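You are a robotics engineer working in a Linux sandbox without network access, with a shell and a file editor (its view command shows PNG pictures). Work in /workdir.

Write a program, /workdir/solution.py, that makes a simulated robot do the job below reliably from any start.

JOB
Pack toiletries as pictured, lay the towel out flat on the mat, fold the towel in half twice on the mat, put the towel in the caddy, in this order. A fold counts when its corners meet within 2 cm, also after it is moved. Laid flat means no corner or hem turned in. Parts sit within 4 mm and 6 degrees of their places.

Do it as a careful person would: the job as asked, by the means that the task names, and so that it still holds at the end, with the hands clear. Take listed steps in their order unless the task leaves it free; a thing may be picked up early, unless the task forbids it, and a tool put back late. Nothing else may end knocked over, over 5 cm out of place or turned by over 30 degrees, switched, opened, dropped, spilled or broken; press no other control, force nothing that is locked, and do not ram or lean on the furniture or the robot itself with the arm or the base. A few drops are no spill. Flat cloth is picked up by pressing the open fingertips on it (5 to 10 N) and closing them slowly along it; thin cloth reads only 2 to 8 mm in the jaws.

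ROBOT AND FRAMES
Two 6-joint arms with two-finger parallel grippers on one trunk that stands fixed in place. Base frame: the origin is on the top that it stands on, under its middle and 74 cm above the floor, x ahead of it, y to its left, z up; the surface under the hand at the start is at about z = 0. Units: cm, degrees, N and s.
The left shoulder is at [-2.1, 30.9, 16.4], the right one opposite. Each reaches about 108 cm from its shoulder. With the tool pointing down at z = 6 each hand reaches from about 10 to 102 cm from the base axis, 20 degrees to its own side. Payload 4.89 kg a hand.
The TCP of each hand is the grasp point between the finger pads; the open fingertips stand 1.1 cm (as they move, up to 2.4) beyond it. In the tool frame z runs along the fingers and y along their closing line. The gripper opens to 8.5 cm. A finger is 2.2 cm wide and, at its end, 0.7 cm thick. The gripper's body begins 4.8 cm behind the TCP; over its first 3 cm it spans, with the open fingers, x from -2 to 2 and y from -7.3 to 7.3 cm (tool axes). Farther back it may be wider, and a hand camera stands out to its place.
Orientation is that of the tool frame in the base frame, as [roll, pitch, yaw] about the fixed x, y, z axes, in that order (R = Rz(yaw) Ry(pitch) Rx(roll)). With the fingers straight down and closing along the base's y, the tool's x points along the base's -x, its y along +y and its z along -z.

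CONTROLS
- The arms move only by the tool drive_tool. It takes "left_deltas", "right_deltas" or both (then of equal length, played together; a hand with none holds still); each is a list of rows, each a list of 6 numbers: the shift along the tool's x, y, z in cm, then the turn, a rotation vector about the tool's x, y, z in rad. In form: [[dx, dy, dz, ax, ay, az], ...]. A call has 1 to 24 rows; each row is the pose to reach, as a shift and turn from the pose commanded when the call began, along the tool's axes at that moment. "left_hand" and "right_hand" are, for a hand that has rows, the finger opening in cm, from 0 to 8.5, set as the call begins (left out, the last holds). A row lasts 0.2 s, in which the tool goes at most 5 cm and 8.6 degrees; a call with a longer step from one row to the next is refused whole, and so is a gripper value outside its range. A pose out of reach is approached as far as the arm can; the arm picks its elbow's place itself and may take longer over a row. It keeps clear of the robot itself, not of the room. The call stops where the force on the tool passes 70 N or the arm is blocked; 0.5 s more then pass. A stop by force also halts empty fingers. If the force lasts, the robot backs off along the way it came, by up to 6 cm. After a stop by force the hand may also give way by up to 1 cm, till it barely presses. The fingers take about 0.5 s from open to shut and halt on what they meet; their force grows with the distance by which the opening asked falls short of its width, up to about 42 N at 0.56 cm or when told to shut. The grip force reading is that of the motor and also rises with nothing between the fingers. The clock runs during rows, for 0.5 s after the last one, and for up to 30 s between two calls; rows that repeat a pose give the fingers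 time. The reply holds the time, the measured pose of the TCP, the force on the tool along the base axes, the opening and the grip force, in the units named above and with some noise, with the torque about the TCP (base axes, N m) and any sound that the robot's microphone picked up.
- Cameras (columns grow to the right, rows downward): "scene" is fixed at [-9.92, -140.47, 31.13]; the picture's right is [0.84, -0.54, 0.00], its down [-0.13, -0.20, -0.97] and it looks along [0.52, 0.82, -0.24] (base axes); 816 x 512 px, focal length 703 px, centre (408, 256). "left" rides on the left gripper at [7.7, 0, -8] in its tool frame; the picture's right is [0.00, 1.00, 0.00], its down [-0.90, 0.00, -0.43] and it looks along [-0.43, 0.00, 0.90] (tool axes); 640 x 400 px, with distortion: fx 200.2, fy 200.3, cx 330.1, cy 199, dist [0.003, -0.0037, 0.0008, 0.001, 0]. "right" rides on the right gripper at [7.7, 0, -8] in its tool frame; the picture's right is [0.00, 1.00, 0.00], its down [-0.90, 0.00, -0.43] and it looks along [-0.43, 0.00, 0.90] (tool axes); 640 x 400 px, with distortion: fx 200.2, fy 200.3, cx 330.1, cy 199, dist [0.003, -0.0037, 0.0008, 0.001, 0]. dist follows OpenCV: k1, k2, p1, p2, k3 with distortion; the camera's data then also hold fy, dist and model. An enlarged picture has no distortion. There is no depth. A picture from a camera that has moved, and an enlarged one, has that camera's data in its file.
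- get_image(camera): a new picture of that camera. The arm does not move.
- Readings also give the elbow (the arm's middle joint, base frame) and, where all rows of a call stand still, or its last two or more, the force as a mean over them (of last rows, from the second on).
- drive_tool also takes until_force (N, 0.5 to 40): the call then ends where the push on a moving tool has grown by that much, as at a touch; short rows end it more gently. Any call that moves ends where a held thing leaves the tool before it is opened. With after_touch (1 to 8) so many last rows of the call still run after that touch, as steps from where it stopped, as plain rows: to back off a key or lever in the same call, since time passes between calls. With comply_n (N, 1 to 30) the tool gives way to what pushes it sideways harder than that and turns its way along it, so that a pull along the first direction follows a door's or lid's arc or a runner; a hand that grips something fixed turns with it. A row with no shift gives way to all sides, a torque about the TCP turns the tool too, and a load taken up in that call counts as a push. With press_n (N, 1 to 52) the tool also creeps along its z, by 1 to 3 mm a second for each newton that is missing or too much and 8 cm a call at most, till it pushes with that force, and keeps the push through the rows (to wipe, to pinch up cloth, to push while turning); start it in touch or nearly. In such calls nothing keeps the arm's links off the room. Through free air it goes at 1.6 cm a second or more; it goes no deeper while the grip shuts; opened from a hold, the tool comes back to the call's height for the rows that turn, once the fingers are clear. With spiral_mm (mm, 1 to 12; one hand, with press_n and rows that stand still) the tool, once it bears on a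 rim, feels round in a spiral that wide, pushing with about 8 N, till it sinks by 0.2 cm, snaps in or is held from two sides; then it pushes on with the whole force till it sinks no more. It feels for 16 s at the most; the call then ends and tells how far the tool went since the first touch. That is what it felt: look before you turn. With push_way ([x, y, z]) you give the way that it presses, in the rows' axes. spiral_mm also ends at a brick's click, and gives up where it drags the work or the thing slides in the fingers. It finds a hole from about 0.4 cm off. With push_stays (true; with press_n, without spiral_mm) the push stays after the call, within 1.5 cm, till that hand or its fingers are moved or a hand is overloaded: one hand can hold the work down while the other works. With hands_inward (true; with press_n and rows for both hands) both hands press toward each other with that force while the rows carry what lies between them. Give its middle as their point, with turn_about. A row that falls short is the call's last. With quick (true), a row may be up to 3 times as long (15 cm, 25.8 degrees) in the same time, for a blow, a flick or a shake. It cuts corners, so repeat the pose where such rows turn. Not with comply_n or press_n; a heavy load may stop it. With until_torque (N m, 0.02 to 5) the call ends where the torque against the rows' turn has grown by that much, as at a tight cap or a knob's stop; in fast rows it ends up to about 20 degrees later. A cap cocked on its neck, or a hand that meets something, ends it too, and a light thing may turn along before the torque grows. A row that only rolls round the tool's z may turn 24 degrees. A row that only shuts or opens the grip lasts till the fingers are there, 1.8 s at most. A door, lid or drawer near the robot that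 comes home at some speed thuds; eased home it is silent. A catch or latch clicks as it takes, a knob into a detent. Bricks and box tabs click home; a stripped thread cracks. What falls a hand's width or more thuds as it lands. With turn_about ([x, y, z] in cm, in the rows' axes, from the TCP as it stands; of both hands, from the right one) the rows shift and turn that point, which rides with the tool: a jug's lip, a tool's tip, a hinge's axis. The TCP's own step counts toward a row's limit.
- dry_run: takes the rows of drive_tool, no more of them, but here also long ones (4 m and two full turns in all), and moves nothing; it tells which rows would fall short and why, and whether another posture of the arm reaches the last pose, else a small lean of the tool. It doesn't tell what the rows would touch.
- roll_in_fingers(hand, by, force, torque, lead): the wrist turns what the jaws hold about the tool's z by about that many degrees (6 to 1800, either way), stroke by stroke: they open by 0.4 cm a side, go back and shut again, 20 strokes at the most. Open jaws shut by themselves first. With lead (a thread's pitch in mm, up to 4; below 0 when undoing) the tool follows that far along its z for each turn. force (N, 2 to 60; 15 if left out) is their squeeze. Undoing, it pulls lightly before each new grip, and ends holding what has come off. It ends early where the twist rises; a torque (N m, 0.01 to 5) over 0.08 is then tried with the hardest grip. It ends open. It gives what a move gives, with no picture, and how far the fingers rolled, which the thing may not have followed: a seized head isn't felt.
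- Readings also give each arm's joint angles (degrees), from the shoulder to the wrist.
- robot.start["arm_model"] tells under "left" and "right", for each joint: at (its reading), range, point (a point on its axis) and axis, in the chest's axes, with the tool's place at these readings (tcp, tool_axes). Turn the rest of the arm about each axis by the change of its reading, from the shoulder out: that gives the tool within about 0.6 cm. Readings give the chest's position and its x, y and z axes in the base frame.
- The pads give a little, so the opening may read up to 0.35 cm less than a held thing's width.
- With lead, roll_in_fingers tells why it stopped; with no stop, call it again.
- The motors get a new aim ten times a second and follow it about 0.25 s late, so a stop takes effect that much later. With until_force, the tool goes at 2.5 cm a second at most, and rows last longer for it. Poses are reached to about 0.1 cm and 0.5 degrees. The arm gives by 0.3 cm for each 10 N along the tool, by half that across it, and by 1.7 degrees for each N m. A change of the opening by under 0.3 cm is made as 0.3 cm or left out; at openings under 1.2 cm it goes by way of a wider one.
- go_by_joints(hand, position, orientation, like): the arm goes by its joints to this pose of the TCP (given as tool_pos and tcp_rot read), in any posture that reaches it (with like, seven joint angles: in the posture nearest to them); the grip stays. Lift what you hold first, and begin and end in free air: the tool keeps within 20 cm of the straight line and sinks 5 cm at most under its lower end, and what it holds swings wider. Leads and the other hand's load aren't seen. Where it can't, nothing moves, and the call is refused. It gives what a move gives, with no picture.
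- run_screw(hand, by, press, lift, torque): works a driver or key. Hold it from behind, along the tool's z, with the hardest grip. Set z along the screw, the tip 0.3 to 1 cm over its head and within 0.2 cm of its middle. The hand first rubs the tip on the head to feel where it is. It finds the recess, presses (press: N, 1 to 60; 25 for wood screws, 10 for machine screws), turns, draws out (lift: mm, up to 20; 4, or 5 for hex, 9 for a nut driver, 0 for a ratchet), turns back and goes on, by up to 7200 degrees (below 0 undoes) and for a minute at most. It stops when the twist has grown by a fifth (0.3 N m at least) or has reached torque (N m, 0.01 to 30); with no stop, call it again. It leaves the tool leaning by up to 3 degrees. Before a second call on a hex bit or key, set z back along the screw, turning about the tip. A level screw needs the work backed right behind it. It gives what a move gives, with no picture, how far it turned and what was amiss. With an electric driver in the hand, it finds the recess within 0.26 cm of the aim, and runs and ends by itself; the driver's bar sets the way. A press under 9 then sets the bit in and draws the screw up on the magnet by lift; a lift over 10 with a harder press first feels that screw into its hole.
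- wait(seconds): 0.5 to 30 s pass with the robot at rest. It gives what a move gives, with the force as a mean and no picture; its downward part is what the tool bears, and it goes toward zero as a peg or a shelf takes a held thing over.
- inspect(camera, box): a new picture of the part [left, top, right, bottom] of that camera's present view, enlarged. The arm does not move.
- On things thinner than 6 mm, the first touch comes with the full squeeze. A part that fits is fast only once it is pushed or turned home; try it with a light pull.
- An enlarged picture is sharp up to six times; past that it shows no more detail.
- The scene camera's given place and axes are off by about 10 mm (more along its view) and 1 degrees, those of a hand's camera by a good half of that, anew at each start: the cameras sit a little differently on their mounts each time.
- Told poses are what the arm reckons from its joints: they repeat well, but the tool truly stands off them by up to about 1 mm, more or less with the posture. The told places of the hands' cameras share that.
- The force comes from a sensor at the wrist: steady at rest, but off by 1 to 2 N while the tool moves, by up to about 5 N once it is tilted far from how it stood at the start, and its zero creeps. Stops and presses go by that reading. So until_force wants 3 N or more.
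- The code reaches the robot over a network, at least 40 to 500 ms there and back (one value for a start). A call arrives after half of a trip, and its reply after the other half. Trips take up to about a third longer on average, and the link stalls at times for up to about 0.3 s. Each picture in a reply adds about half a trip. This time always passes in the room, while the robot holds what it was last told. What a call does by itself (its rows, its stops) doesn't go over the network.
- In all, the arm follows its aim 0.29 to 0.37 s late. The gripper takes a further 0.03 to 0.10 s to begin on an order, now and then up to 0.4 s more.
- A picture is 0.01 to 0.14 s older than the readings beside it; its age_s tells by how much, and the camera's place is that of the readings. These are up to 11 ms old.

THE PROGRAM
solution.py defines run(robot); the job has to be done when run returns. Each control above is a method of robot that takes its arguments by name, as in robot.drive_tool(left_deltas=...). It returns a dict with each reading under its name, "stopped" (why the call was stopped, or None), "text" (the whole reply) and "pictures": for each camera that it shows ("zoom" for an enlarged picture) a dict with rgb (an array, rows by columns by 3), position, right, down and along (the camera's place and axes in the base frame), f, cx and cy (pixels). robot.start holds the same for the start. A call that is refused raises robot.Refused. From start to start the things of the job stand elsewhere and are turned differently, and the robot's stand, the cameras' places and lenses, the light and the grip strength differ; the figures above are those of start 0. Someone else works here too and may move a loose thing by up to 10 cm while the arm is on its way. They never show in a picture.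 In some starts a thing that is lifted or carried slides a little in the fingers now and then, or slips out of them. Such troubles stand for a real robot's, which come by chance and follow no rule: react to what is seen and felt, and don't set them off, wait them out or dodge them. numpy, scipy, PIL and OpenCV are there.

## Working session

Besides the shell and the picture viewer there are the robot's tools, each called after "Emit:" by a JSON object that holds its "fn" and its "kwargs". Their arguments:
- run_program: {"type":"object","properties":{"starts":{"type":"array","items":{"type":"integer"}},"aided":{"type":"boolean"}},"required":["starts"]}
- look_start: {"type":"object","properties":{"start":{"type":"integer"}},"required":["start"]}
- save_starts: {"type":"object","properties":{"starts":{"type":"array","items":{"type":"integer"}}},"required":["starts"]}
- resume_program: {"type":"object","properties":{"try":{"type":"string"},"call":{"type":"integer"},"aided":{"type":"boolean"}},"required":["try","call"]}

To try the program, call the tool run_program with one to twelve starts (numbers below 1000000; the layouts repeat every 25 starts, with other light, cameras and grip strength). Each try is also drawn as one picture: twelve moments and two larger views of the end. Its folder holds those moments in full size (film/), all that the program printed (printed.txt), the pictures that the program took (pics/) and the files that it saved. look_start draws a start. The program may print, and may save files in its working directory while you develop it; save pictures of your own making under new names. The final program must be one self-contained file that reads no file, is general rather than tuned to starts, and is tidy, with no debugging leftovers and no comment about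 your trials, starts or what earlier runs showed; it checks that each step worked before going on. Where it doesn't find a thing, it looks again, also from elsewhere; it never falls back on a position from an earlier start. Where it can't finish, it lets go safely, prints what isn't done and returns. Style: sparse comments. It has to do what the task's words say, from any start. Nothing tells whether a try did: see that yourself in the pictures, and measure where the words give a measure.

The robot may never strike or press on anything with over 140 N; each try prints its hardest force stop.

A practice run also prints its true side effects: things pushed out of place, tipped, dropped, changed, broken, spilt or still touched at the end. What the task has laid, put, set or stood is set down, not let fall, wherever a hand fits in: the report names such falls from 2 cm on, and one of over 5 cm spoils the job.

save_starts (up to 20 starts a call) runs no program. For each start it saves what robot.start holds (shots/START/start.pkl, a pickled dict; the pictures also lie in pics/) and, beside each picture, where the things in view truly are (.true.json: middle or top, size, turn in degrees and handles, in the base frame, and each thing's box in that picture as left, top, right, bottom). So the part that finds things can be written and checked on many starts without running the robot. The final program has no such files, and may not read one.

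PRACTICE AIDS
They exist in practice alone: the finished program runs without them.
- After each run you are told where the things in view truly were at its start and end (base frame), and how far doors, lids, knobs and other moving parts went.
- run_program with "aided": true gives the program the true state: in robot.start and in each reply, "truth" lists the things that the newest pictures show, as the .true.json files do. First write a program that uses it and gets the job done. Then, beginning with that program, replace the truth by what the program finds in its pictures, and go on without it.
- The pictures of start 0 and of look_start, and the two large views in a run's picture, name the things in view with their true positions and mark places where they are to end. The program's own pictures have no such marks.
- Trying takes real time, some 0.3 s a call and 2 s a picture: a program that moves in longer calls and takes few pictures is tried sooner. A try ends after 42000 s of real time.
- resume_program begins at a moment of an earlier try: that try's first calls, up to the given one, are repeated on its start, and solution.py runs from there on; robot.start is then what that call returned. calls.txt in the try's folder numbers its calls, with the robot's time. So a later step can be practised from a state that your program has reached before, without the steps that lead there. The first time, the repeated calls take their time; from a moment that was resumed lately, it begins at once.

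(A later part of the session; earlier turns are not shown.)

View /workdir/tmp/m.jpg

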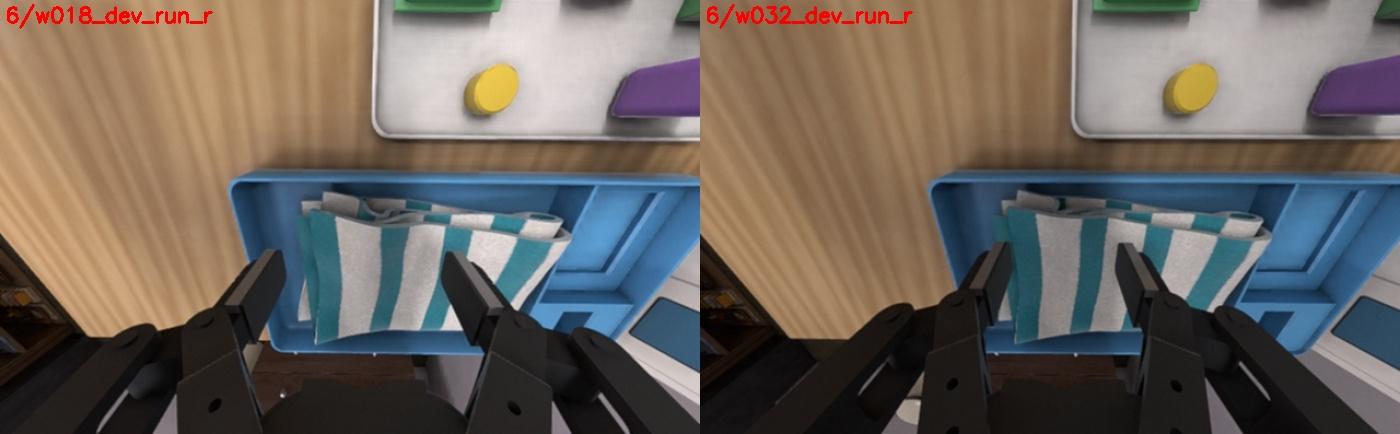

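```bash
cd /workdir && wc -l src/*.py && cat src/d_towel.py
```

```text
  236 src/a_core.py
  222 src/b_vision.py
  347 src/c_pack.py
  347 src/d_towel.py
    5 src/e_run.py
   53 src/z_dev.py
 1210 total
# ---------------------------------------------------------------- the towel

CORNERS = np.array([(-1, 1), (-1, -1), (1, -1), (1, 1)])


class Towel:
    """The towel as one picture shows it. Places are (x, y) in a frame that lies on the table."""

    def __init__(self, view, base, level=0.5):
        self.view, self.base, self.level = view, base, level
        self.area = self.patch()
        contours, _ = cv2.findContours(self.area, cv2.RETR_EXTERNAL, cv2.CHAIN_APPROX_NONE)
        expect(contours)
        self.pixels = np.vstack(contours)[:, 0]

    def patch(self):
        """The teal stripes and the white between them, which is brighter and warmer than the mat."""
        view = self.view
        teal = view.mask(TEAL) & view.silhouette([block(56, 90, 0, 0)], frame(30.5, self.base[1, 3] + 8))
        away = cv2.distanceTransform(1 - teal, cv2.DIST_L2, 3)
        whiteness = cv2.GaussianBlur(view.log @ np.float32([2, 1, -2]), (0, 0), 0.8)
        plain = view.neutral & (view.hand == 0) & (away > 3)
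        expect((plain & (away < 12)).sum() > 100)
        bright = np.percentile(whiteness[plain & (away < 12)], 85)
        dark = np.percentile(whiteness[plain & (away < 70)], 25)
        white = view.neutral & (whiteness > bright - np.clip(0.55 * (bright - dark), 0.3, 0.7))
        blend = (away < 5) & (abs(wrap(view.hue - TEAL.hue)) < TEAL.spread) & (view.saturation > 0.28)
        mask = cv2.morphologyEx(teal | (white | blend) & (view.hand == 0), cv2.MORPH_CLOSE, np.ones((7, 7)))
        count, labels = cv2.connectedComponents(cv2.morphologyEx(mask, cv2.MORPH_OPEN, np.ones((3, 3))))
        shares = np.bincount(labels[teal > 0], minlength=count)
        return ((labels > 0) & (shares[labels] > 0.1 * teal.sum())).astype(np.uint8)

    def centred(self):
        """The same in the towel's own frame, at the height that its folds give it."""
        self.level = (0.5, 1.0, 1.8)[self.folds]
        corners = self.corners
        self.base = self.base @ frame(*corners.mean(0), 0, bearing(CORNERS[:, 1] @ corners) - 90)
        return self

    def outline(self, level=None):
        return apply(inv(self.base), self.view.ground(self.pixels, level or self.level))[:, :2]

    def corner(self, ahead, left):
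        points = self.outline()
        return points[np.argmax(points @ (ahead, left))]

    @property
    def corners(self):
        return np.array([self.corner(*signs) for signs in CORNERS])

    @property
    def ends(self):
        return norm(self.corners[[0, 1]] - self.corners[[3, 2]], axis=1)

    @property
    def edges(self):
        return norm(self.corners[[0, 3]] - self.corners[[1, 2]], axis=1)

    @property
    def folds(self):
        return 0 if self.ends.max() > 20 else 1 if self.edges.max() > 35 else 2

    def span(self, signs, axis, level):
        """From a corner along an axis to the crease, just inside the towel's edge."""
        inward = (self.corner(*signs) - self.outline(level)) * signs
        return inward[abs(inward[:, 1 - axis] - 4) < 2, axis].max(initial=0)

    def is_smooth(self):
        """The stripes' edges run straight across, unless a hem is turned in."""
        grid = np.stack(np.meshgrid(np.arange(-20, 20, 0.1), np.arange(-28, 28, 0.1), [self.level], indexing="ij"), -1)
        grid = apply(self.base, grid[:, :, 0])
        inner = cv2.erode(self.view.sample(self.area, grid), np.ones((31, 31))) > 0
        stripes = self.view.sample(self.view.log[..., 1] - self.view.log[..., 0], grid)
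        across, along = np.abs(np.gradient(cv2.GaussianBlur(stripes, (0, 0), 1.5)))
        edges = inner & (np.hypot(across, along) > 0.04)
        note("jog", 100 * (edges & (across > along)).sum() / (1 + edges.sum()))
        return (edges & (across > along)).sum() < 0.02 * edges.sum()


def arc(start, end, height):
    """Points along a half ellipse."""
    angles = np.linspace(0, np.pi, 21)[1:, None]
    return start + np.subtract(end, start) * (1 - np.cos(angles)) / 2 + np.sin(angles) * (0, 0, height)


class Folder:
    """Lays the towel on the mat, folds it twice and puts it in the caddy.

    Points are those of the fingertips, in the frame that the towel had at the last overview.
    """

    def __init__(self, rig, packer):
        self.rig, self.packer = rig, packer
        self.mat = self.towel = self.near = self.far = None

    def run(self):
        self.find_mat()
        for turn in range(14):
            try:
                if self.advance(self.overview(), turn):
                    return
            except Setback:
                note("SETBACK", where())
                self.let_go()
        raise Unfinished("the towel would not lie as it should")

    def advance(self, towel, turn):
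        """Takes the step that the towel's state calls for; tells whether it is in the caddy."""
        ends, edges = towel.ends, towel.edges
        note("sides", ends, edges, inv(self.mat) @ towel.base)
        if towel.folds == 0:
            note("STAGE flat")
            if self.slide_to(3, 1.8, 3):
                pass
            elif ends.min() > 26.3 and edges.min() > 42.3 and towel.is_smooth():
                self.fold_once()
            else:
                self.smooth()
        elif towel.folds == 1:
            note("STAGE once")
            if self.slide_to(-1.5, 3.5, 5):
                pass
            elif not towel.is_smooth():
                self.turn_hem_out(towel.corners, 3 * (turn % 2))
            elif ends.max() < 15 and edges.max() < 46.3:
                self.fold_twice()
            else:
                raise Unfinished("the corners of the first fold don't meet")
        else:
            note("STAGE twice")
            if not towel.is_smooth():
                self.turn_end_out(towel.corner(-1, -1))
            elif ends.max() < 17 and edges.max() < 25:
                return self.stow()
            else:
                raise Unfinished("the corners of the second fold don't meet")
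        return False

    # finding

    def find_mat(self):
        """Finds the mat with the right hand's camera and calibrates the left hand's camera on it."""
        left, right = self.rig.left, self.rig.right
        for y in (min(self.packer.caddy[1, 3] + 55, 5), -30, 0, -55):
            right.travel(tool(40, y, 32), 22, opening=8.5)
            views = [right.look()]
            for rough, sighting in views[0].candidates(MAT):
                pose = fit([sighting], nearest_turn(rough @ frame(yaw=90), 0), ON_LEVEL)
                if sighting.agreement(pose) > 0.8 and sighting.misfit(pose) < 2:
                    self.mat = pose
            if self.mat is not None:
                break
        else:
            raise Unfinished("the mat was not found")
        y = self.mat[1, 3]
        note("mat", self.mat)
        self.park(right)
        for pose in (tool(42, y + 20, 16, -90), tool(41, y + 4, 26), tool(42, y + 2, 22, 70)):
            left.travel(pose, 26)
            views.append(left.look())
        found, gap = calibrate(left, views, {MAT: self.mat})
        note("left calibrated", gap, found[MAT], spot(left.mount), turn_between(np.eye(4), left.mount))
        self.near, self.far = (left, right) if y > 2 else (right, left)

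    def park(self, arm):
        y = self.mat[1, 3]
        arm.travel(tool(36, max(y + 50, 45), 32) if arm.side > 0 else tool(40, min(y - 45, -45), 28), 26)

    def overview(self):
        self.park(self.far)
        self.near.travel(self.mat @ tool(3, 4, 28), 22, opening=8.5)
        self.towel = Towel(self.near.look(apply(self.mat, (0, 4, 0))), self.mat).centred()
        return self.towel

    def look(self, arm):
        return Towel(arm.look(), self.towel.base, self.towel.level)

    def look_closely(self, arm, signs):
        """A corner's place as seen from where the hand is; it must lie where the overview showed it."""
        corner = self.look(arm).corner(*signs)
        note("closely", corner, corner - self.towel.corner(*signs))
        expect(norm(corner - self.towel.corner(*signs)) < 1.5)
        return corner

    # moving

    def tips(self, arm, point, turn, opening):
        """With a turn of 90 the jaws close along x and the camera is on the inner side."""
        return arm.within_reach(self.towel.base @ tool(*point, -turn * arm.side)) @ frame(z=-tip_reach(opening))

    def approach(self, points, turn, opening):
        for arm in (self.near, self.far):
            if arm in points:
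                arm.travel(self.tips(arm, points[arm], turn, opening), 22, opening=opening)

    def move(self, ways, turn, opening, step=4.0):
        """Moves the fingertips of each hand through its points, all hands together."""
        poses = {arm: [self.tips(arm, point, turn, opening) for point in way] for arm, way in ways.items()}
        paths = {arm: arm.path(*way, way[-1], step=step) for arm, way in poses.items()}
        expect(self.rig.drive(paths, opening=opening or None))

    def touch(self, places, level, turn, opening):
        self.move({arm: [(*place, level + 4), (*place, level + 1.2)] for arm, place in places.items()}, turn, opening, 3)
        for arm in places:
            arm.move(shifted(arm.pose, z=-3), step=0.4, until_force=3.5)

    def lift(self, arms, by):
        return self.rig.drive({arm: arm.path(*[shifted(arm.pose, z=by)] * 2) for arm in arms})

    def pinch(self, places, layers, turn, opening):
        """Presses the open fingertips on the cloth and closes them along it."""
        self.touch(places, 0.5 * layers, turn, opening)
        self.rig.drive({arm: [arm.pose] * 2 for arm in places}, opening=0, press_n=7)
        self.lift(places, 0.6)
        expect(all(arm.opening > 0.29 * layers for arm in places))

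    def let_go(self):
        arms = (self.near, self.far)
        self.rig.drive({arm: [arm.pose] for arm in arms}, opening=5)
        self.lift(arms, 6)

    # laying out

    def slide_to(self, ahead, slack, skew):
        """Unless the towel lies about there on the mat, both hands draw it there under their fingertips."""
        goal = self.mat @ frame(ahead, 0.5)
        shift = goal @ inv(self.towel.base)
        if apart(goal, self.towel.base) < slack and abs(heading(shift)) < skew:
            return False
        places = {self.rig.left: (0, 7), self.rig.right: (0, -19.5)}
        self.approach({arm: (*place, 6) for arm, place in places.items()}, 90, 7)
        self.touch(places, self.towel.level, 90, 7)
        self.rig.drive({arm: arm.path(*[shift @ arm.pose] * 2, step=1.2) for arm in places}, press_n=5)
        self.lift(places, 5)
        return True

    def smooth(self):
        """Strokes from the middle out past the corners, just above the cloth."""
        arms = (self.near, self.far)
        self.approach({arm: (0, 11 * arm.side, 6) for arm in arms}, 0, 1.5)
        for ahead in (-1, 1):
            stroke = np.array([(3, 11, 4), (3, 11, 0.9), (14, 22, 0.9), (14, 22, 4)])
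            self.move({arm: stroke * (ahead * arm.side, arm.side, 1) for arm in arms}, 0, 1.5, 1.5)

    # folding

    def fold_once(self):
        """Both hands bring the far corners onto the near ones, a little to the right of them:
        the second fold shifts the inner layers back."""
        towel, arms = self.towel, (self.near, self.far)
        self.approach({arm: (*towel.corner(1, arm.side) - (6, 7 * arm.side), 5) for arm in arms}, 90, 4.8)
        grips = {arm: self.look_closely(arm, (1, arm.side)) - (2.75, 2.4 * arm.side) for arm in arms}
        self.pinch(grips, 1, 90, 4.8)
        holds = {self.rig.left: (6.6, -3.2), self.rig.right: (6.95, 1.35)}

        def aim(arm, hand):
            held = self.look(arm)
            corner, span = held.corner(-1, arm.side), held.span((-1, arm.side), 0, 1.2)
            note("WIDTH", arm.name[0], hand - corner, span)
            goal = corner + holds[arm]
            return corner, goal + (0.6 * (hand[0] - 2 * (span - 13.5) - goal[0]), 0)

        ends = {arm: towel.corner(-1, arm.side) + holds[arm] + (2, 0) for arm in arms}
        corners = self.bring_over(grips, ends, aim, 90, (0.8, 3.1, 6))
        self.turn_hem_out([corners[self.rig.left], corners[self.rig.right]])

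    def fold_twice(self):
        """One hand brings the left end onto the right one."""
        towel, arm = self.towel, self.near
        self.approach({arm: (*towel.corner(-1, 1) + (7, -4.2), 6)}, 0, 5)
        grip = self.look_closely(arm, (-1, 1)) + (6.9, -4.1)
        self.pinch({arm: grip}, 2, 0, 5)

        def aim(arm, hand):
            held = self.look(arm)
            corner, span = held.corner(-1, -1), held.span((-1, -1), 1, 1.6)
            note("WIDTH", hand - corner, span)
            goal = corner + (7.4, 7.9)
            return corner, goal + (0, 0.5 * (hand[1] - 2 * (span - 22.6) - goal[1]))

        corners = self.bring_over({arm: grip}, {arm: towel.corner(-1, -1) + (7.4, 10)}, aim, 0, (1.2, 5.1, 9))
        self.turn_end_out(corners[arm])

    def bring_over(self, grips, ends, aim, turn, heights):
        """Swings the held edge over, swings again till the crease lies right, and lets go.

        aim tells, for a hand at a place, the corner that it goes to and where the hand should be.
        """
        low, high, bow = heights
        ways = {arm: arc((*grips[arm], low), (*end, high), bow) for arm, end in ends.items()}
        self.move(ways, turn, 0)
        for _ in range(3):
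            aims = {arm: aim(arm, way[-1, :2]) for arm, way in ways.items()}
            shifts = {arm: np.append(aims[arm][1] - way[-1, :2], 0) for arm, way in ways.items()}
            if not 0.35 < max(map(norm, shifts.values())) < 5:
                break
            self.move({arm: [*way[:-8:-1], *way[-7:] + shifts[arm]] for arm, way in ways.items()}, turn, 0)
            ways = {arm: way + shifts[arm] for arm, way in ways.items()}
        self.rig.drive({arm: [arm.pose] for arm in ways}, opening=4.5)
        self.lift(ways, 4)
        return {arm: corner for arm, (corner, _) in aims.items()}

    def turn_hem_out(self, corners, inset=0):
        """A hem that was pinched from above falls back on the fold; the fingers catch its edge and lift it over."""
        stroke = [(11.3, 7), (11.3, 2.3), (10.3, 1.5), (6.8, 1.5), (5.5, 2.4), (4, 2.9), (0.5, 2.9), (0.5, 6)]
        starts = {self.rig.left: corners[0] - (0, 7.7 + inset), self.rig.right: corners[1] + (0, 6.5 + inset)}
        self.rake({arm: [(x + ahead, y, z) for ahead, z in stroke] for arm, (x, y) in starts.items()}, 0, 8)

    def turn_end_out(self, corner):
        stroke = [(17, 8), (15.5, 3), (9, 2.8), (6.5, 3.8), (3, 4), (3, 8)]
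        self.rake({self.near: [(*corner + (6.5, left), z) for left, z in stroke]}, 90, 5.5)

    def rake(self, ways, turn, opening):
        if any(arm.pose[2, 3] > 16 for arm in ways):
            self.approach({arm: way[0] for arm, way in ways.items()}, turn, opening)
        self.move({arm: way[:1] for arm, way in ways.items()}, turn, opening)
        self.move(ways, turn, opening, 0.9)

    # stowing

    def stow(self):
        """Carries the towel by its open end and lays it, crease first, along the caddy's bay."""
        arm = self.rig.right
        self.park(self.rig.left)
        self.approach({arm: (*self.towel.corner(-1, -1) + (8, 6), 7)}, 0, 7)
        x, y = self.look_closely(arm, (-1, -1)) + (6.8, 5.8)
        self.pinch({arm: (x, y)}, 4, 0, 7)
        self.move({arm: [(x, y + 1, 6), (x, y + 12, 22)]}, 0, 0, 2.5)
        note("STAGE hang")
        arm.travel(tool(40, self.packer.caddy[1, 3] + 22, 24))
        self.packer.follow_caddy(arm.look())

        def over_bay(x, z, lean):
            return self.packer.caddy @ frame(x, 0, z, 0, lean) @ tool(0, 0, tip_reach(0), -90)

        arm.travel(over_bay(1, 20, -15), 24)
        expect(arm.move(over_bay(4.5, 18, -15), over_bay(4.5, 15, -15), over_bay(-1.5, 10.5, 10),
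                        over_bay(-7, 7, 55), over_bay(-7.5, 3.8, 55), over_bay(-6, 2.7, 6), step=1.3))
        arm.stay(3, press_n=6)
        arm.stay(3, opening=8.5, press_n=6)
        arm.rise(10)
        arm.travel(over_bay(-2, 14, 0))
        arm.look()
        note("STAGE stowed")
        return True
```

```bash
cd /workdir && cat src/a_core.py && cat src/e_run.py src/z_dev.py && cat build.sh
```

```text
"""Packs the toiletries, lays the towel on the mat, folds it twice and puts it in the caddy.

Lengths are in cm and angles in degrees. A pose is a 4 x 4 matrix in the base frame.
"""
from dataclasses import dataclass

import cv2
import numpy as np
from numpy.linalg import inv, norm
from scipy.ndimage import gaussian_filter1d, map_coordinates
from scipy.spatial import ConvexHull
from scipy.spatial.transform import Rotation


class Unfinished(Exception):
    """A step of the job can't be brought to its end."""


class Setback(Exception):
    """One attempt at a step went wrong; the step may be tried again."""


def expect(condition):
    if not condition:
        raise Setback


# ---------------------------------------------------------------- geometry

DOWN = np.diag([-1.0, 1.0, -1.0, 1.0])
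CAMERA_OFFSET = 7.7


def frame(x=0.0, y=0.0, z=0.0, yaw=0.0, pitch=0.0, roll=0.0):
    pose = np.eye(4)
    pose[:3, :3] = Rotation.from_euler("xyz", [roll, pitch, yaw], degrees=True).as_matrix()
    pose[:3, 3] = x, y, z
    return pose


def tool(x, y, z, yaw=0.0):
    """Fingers down; at yaw 0 they close along y and the camera is on the robot's side."""
    return frame(x, y, z, yaw) @ DOWN


def spot(pose):
    return pose[:3, 3].copy()


def bearing(vector):
    return np.degrees(np.arctan2(vector[1], vector[0]))


def heading(pose):
    return wrap(bearing(pose[:, 1]) - 90)


def wrap(angle, period=360):
    return (angle + period / 2) % period - period / 2


def unit(vector):
    return np.asarray(vector) / (norm(vector, axis=-1, keepdims=True) + 1e-12)


def shifted(pose, x=0.0, y=0.0, z=0.0):
    return frame(x, y, z) @ pose


def at_height(pose, z):
    return shifted(pose, z=z - pose[2, 3])


def turned(pose, turn):
    """The pose turned in its place by a rotation vector in base axes."""
    pose = pose.copy()
    pose[:3, :3] = Rotation.from_rotvec(turn, degrees=True).as_matrix() @ pose[:3, :3]
    return pose


def offset(values):
    return turned(frame(*values[:3]), values[3:6])


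def turn_between(a, b):
    return Rotation.from_matrix(b[:3, :3] @ a[:3, :3].T).as_rotvec(degrees=True)


def nearest_turn(pose, yaw):
    """Of a pose and its half turn, the one that heads nearer to this yaw."""
    return pose if abs(wrap(heading(pose) - yaw)) <= 90 else pose @ frame(yaw=180)


def tilt(pose):
    return np.degrees(np.arccos(np.clip(pose[2, 2], -1, 1)))


def apart(a, b):
    return norm(spot(a) - spot(b))


def apply(pose, points):
    return np.asarray(points) @ pose[:3, :3].T + pose[:3, 3]


def line(a, b, step=4.0):
    shift, turn = spot(b) - spot(a), turn_between(a, b)
    rows = int(max(norm(shift) / step, norm(turn) / 7.5)) + 1
    return [turned(shifted(a, *shift * k), turn * k) for k in np.arange(1, rows + 1) / rows]


def block(length, width, bottom, top, corner=0.0, edge=0.0):
    """Points that span a box with rounded upright corners and rounded level edges."""
    points = []
    for lean in np.radians([0, 30, 60, 90] if edge else [0]):
        radius, inset = corner - edge * (1 - np.cos(lean)), edge * (1 - np.sin(lean))
        for angle in np.radians(np.arange(0, 91, 15) if corner else [0]):
            x = length / 2 - corner + radius * np.cos(angle)
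            y = width / 2 - corner + radius * np.sin(angle)
            points += [(i * x, j * y, z) for i in (-1, 1) for j in (-1, 1)
                       for z in (bottom + inset, top - inset)]
    return np.array(points)


def tip_reach(opening):
    """How far the fingertips stand beyond the TCP."""
    return 2.4 - 0.018 * opening ** 2


def hand_shape(opening):
    """Convex pieces of the gripper in the tool frame."""
    tip, inner = tip_reach(opening), opening / 2
    pad = [(x, y, z) for x in (-1.1, 1.1)
           for y, z in ((inner, tip), (inner + 0.7, tip), (inner, tip - 3.8), (inner + 2, tip - 3.8))]
    link = [(x, y, z) for x in (-1.9, 1.9)
            for y, z in ((inner + 0.3, tip - 3.8), (inner + 3, tip - 4.5), (inner + 3, -7.5), (0, -7))]
    palm = block(7.5, 7.5, -15, -6.5, 3.7)
    return [np.array(piece) * (1, side, 1) for piece in (pad, link) for side in (-1, 1)] + [
        np.vstack([palm, block(4, 6, -5, -4.8)])]


# ---------------------------------------------------------------- motion

class Rig:
    """The robot, its two arms and their latest readings."""

    def __init__(self, robot):
        self.robot = robot
        self.readings = dict(robot.start)
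        self.left, self.right = Arm(self, "left", 1), Arm(self, "right", -1)
        self.clicks = 0

    def drive(self, paths, opening=None, **options):
        """Plays each arm's list of poses, all together; tells whether they ran to their end."""
        rows = max(map(len, paths.values()))
        paths = {arm: [arm.pose] + path + path[-1:] * (rows - len(path)) for arm, path in paths.items()}
        for first in range(0, rows, 24):
            call = dict(options)
            for arm, path in paths.items():
                steps = inv(path[first]) @ np.array(path[first + 1:first + 25])
                turns = Rotation.from_matrix(steps[:, :3, :3]).as_rotvec()
                call[f"{arm.name}_deltas"] = np.hstack([steps[:, :3, 3], turns]).round(5).tolist()
                if opening is not None and first == 0:
                    call[f"{arm.name}_hand"] = float(opening)
            self.readings = self.robot.drive_tool(**call)
            self.clicks += "snap" in str(self.readings.get("heard"))
            if self.readings["stopped"]:
                return False
        return True


class Arm:
    NEAREST = 26.0

    def __init__(self, rig, name, side):
        self.rig, self.name, self.side = rig, name, side
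        self.foot = np.array([6.0, 42.0 * side])
        self.mount = np.eye(4)

    def reading(self, key):
        return self.rig.readings[f"{self.name}_{key}"]

    @property
    def pose(self):
        return frame(*self.reading("tool_pos"), *self.reading("tcp_rot")[::-1])

    @property
    def opening(self):
        return self.reading("opening")

    def path(self, *poses, step=4.0):
        ends = [self.pose, *poses]
        return [pose for a, b in zip(ends, poses) for pose in line(a, b, step)]

    def move(self, *poses, step=4.0, **options):
        return self.rig.drive({self: self.path(*poses, poses[-1], step=step)}, **options)

    def stay(self, rows=1, **options):
        return self.rig.drive({self: [self.pose] * rows}, **options)

    def rise(self, by, **options):
        """Backs off upward. After a press the aim lies deeper than the hand, so this comes first."""
        return self.move(shifted(self.pose, z=by), **options)

    def route(self, goal, height):
        """A path up to a free height, around the arm's own foot and down to the goal."""
        start = self.pose
        ends = [at_height(pose, max(height, pose[2, 3])) for pose in (start, goal)]
        keep = min(29, *(norm(pose[:2, 3] - self.foot) for pose in ends))
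        middle = []
        for pose in line(*ends, 3.8):
            outward = pose[:2, 3] - self.foot
            middle.append(shifted(pose, *unit(outward) * max(0, keep - norm(outward))))
        return self.path(ends[0], *middle, goal, step=4.6) + [goal]

    def travel(self, goal, height=14.5, **options):
        if not self.rig.drive({self: self.route(goal, height)}, **options):
            raise Unfinished(f"the {self.name} arm was stopped on its way")

    def within_reach(self, pose):
        """Close to its own foot the arm gets down only with the wrist leaning outward."""
        outward = pose[:2, 3] - self.foot
        lean = np.clip(3 * (self.NEAREST - norm(outward)), 0, 30)
        return turned(pose, lean * unit([-outward[1], outward[0], 0]))

    def look(self, at=None):
        """A picture of the hand's camera: its whole view, or the part around a point."""
        box = [0, 0, 640, 400]
        if at is not None:
            x, y, z = apply(inv(self.pose @ frame(CAMERA_OFFSET, 0, -8, pitch=-25.6)), at)
            left = int(np.clip(110 + 200 * y / z, 0, 200))
            top = int(np.clip(62 - 200 * x / z, 0, 125))
            box = [left, top, left + 440, top + 275]
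        return View(self, self.rig.robot.inspect(camera=self.name, box=box)["pictures"]["zoom"])


def run(robot):
    rig = Rig(robot)
    rig.drive({arm: arm.path(tool(*arm.pose[:2, 3], 38)) for arm in (rig.left, rig.right)})
    rig.left.travel(tool(36, 55, 40))
    Packer(rig.right).run()


# ================================================================ dev harness
import pickle, sys, traceback
np.set_printoptions(precision=2, suppress=True, linewidth=250)
_log = open('log.txt', 'w')
def _fmt(a):
    if isinstance(a, np.ndarray) and a.shape == (4, 4): return f'{np.r_[spot(a), heading(a)]}'
    if isinstance(a, (float, np.floating)): return f'{a:.2f}'
    return str(a).replace('\n', '')
def note(*a): print('  #', *map(_fmt, a), file=_log, flush=True)
def where(): return [f'{f.name}:{f.line[:50]}' for f in traceback.extract_tb(sys.exc_info()[2]) if f.name != 'expect'][-1]
_WATCH = ('caddy', 'soap dish', 'pink soap', 'soap dish lid', 'travel shampoo', 'shampoo cap', 'towel', 'white toiletry tray', 'caddy leaflet', 'mosquito trap', 'emergency lantern', 'charging chart')
class _Spy:
    def __init__(s, robot): s._r = robot; s.start = robot.start; s.Refused = robot.Refused; s.n = 0; s.T = {}; s.truth = robot.start.get('truth'); s.all = {}
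    def __getattr__(s, name):
        f = getattr(s._r, name)
        def call(**kw):
            rep = f(**kw); s.n += 1; s.last = rep
            who = [fr.name for fr in traceback.extract_stack()[:-1] if fr.name not in ('drive', 'move', 'stay', 'travel', '_look', 'look', '<listcomp>', '<dictcomp>')][-1]
            if name == 'drive_tool':
                for h in ('left', 'right'):
                    if h + '_deltas' in kw:
                        o = {k: round(v, 1) for k, v in kw.items() if isinstance(v, (int, float))}
                        snd = [l for l in rep['text'].split('\n') if not l.startswith(('left_', 'right_', 'time_s', 'chest', 'stopped in', 'left joints', 'right joints', 'truth'))]
                        print(f"{s.n} {who} {h[0]} t={rep['time_s']} p={rep[h+'_tool_pos']} r={rep[h+'_tcp_rot']} F={rep[h+'_contact_force']} o={rep[h+'_opening']} g={rep[h+'_grip_force']} {o or ''} {'STOP ' + rep['stopped'].replace('the force on the tool changed by as much as was asked; the', 'touch' + ' ' * 200)[11:150].strip() if rep['stopped'] else ''} {snd or ''}", file=_log, flush=True)
            if rep.get('truth'):
                s.truth = rep['truth']
                for t in s.truth:
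                    if t['name'] in _WATCH and 'centre' in t:
                        s.all[t['name']] = t
                        v = np.r_[t['centre'], t['yaw'] / 10, t['tilt'] / 10] if 'yaw' in t else np.r_[np.ravel(t['own_corners']), t['top_z']] / 3
                        if t['name'] not in s.T or abs(v - s.T[t['name']]).max() > .05:
                            s.T[t['name']] = v
                            print('      =', t['name'], *((t['centre'], t['yaw'], t['tilt']) if 'yaw' in t else (t['own_corners'], t['top_z'], t['lies_open'])), file=_log, flush=True)
            s.who = who
            return rep
        return call
_plain_look = Arm.look
def _look(self, *a, **k):
    v = _plain_look(self, *a, **k); s = self.rig.robot
    name = f'w{s.n:03d}_{s.who}_{self.name[0]}'
    print(name, file=_log, flush=True)
    pickle.dump(dict(pic=s.last['pictures']['zoom'], truth=list(s.all.values()), mount=self.mount, st={k: x for k, x in self.rig.readings.items() if k not in ('pictures', 'truth')}), open(name + '.pkl', 'wb'))
    return v
Arm.look = _look
_plain_run = run
def run(robot):
    global SPY
    SPY = _Spy(robot)
    try: (globals().get('dev_run') or _plain_run)(SPY)
    except Exception:
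        print(traceback.format_exc(), file=_log, flush=True); raise
#!/bin/bash
# build.sh [extra.py]: dev build;  build.sh final: without notes and harness
cd /workdir
if [ "$1" = final ]; then cat src/[a-e]_*.py | grep -v '^ *note(' > solution.py; else cat src/[a-e]_*.py src/z_dev.py $1 > solution.py; fi
python3 -m py_compile solution.py; python3 -m pyflakes solution.py 2>/dev/null
```

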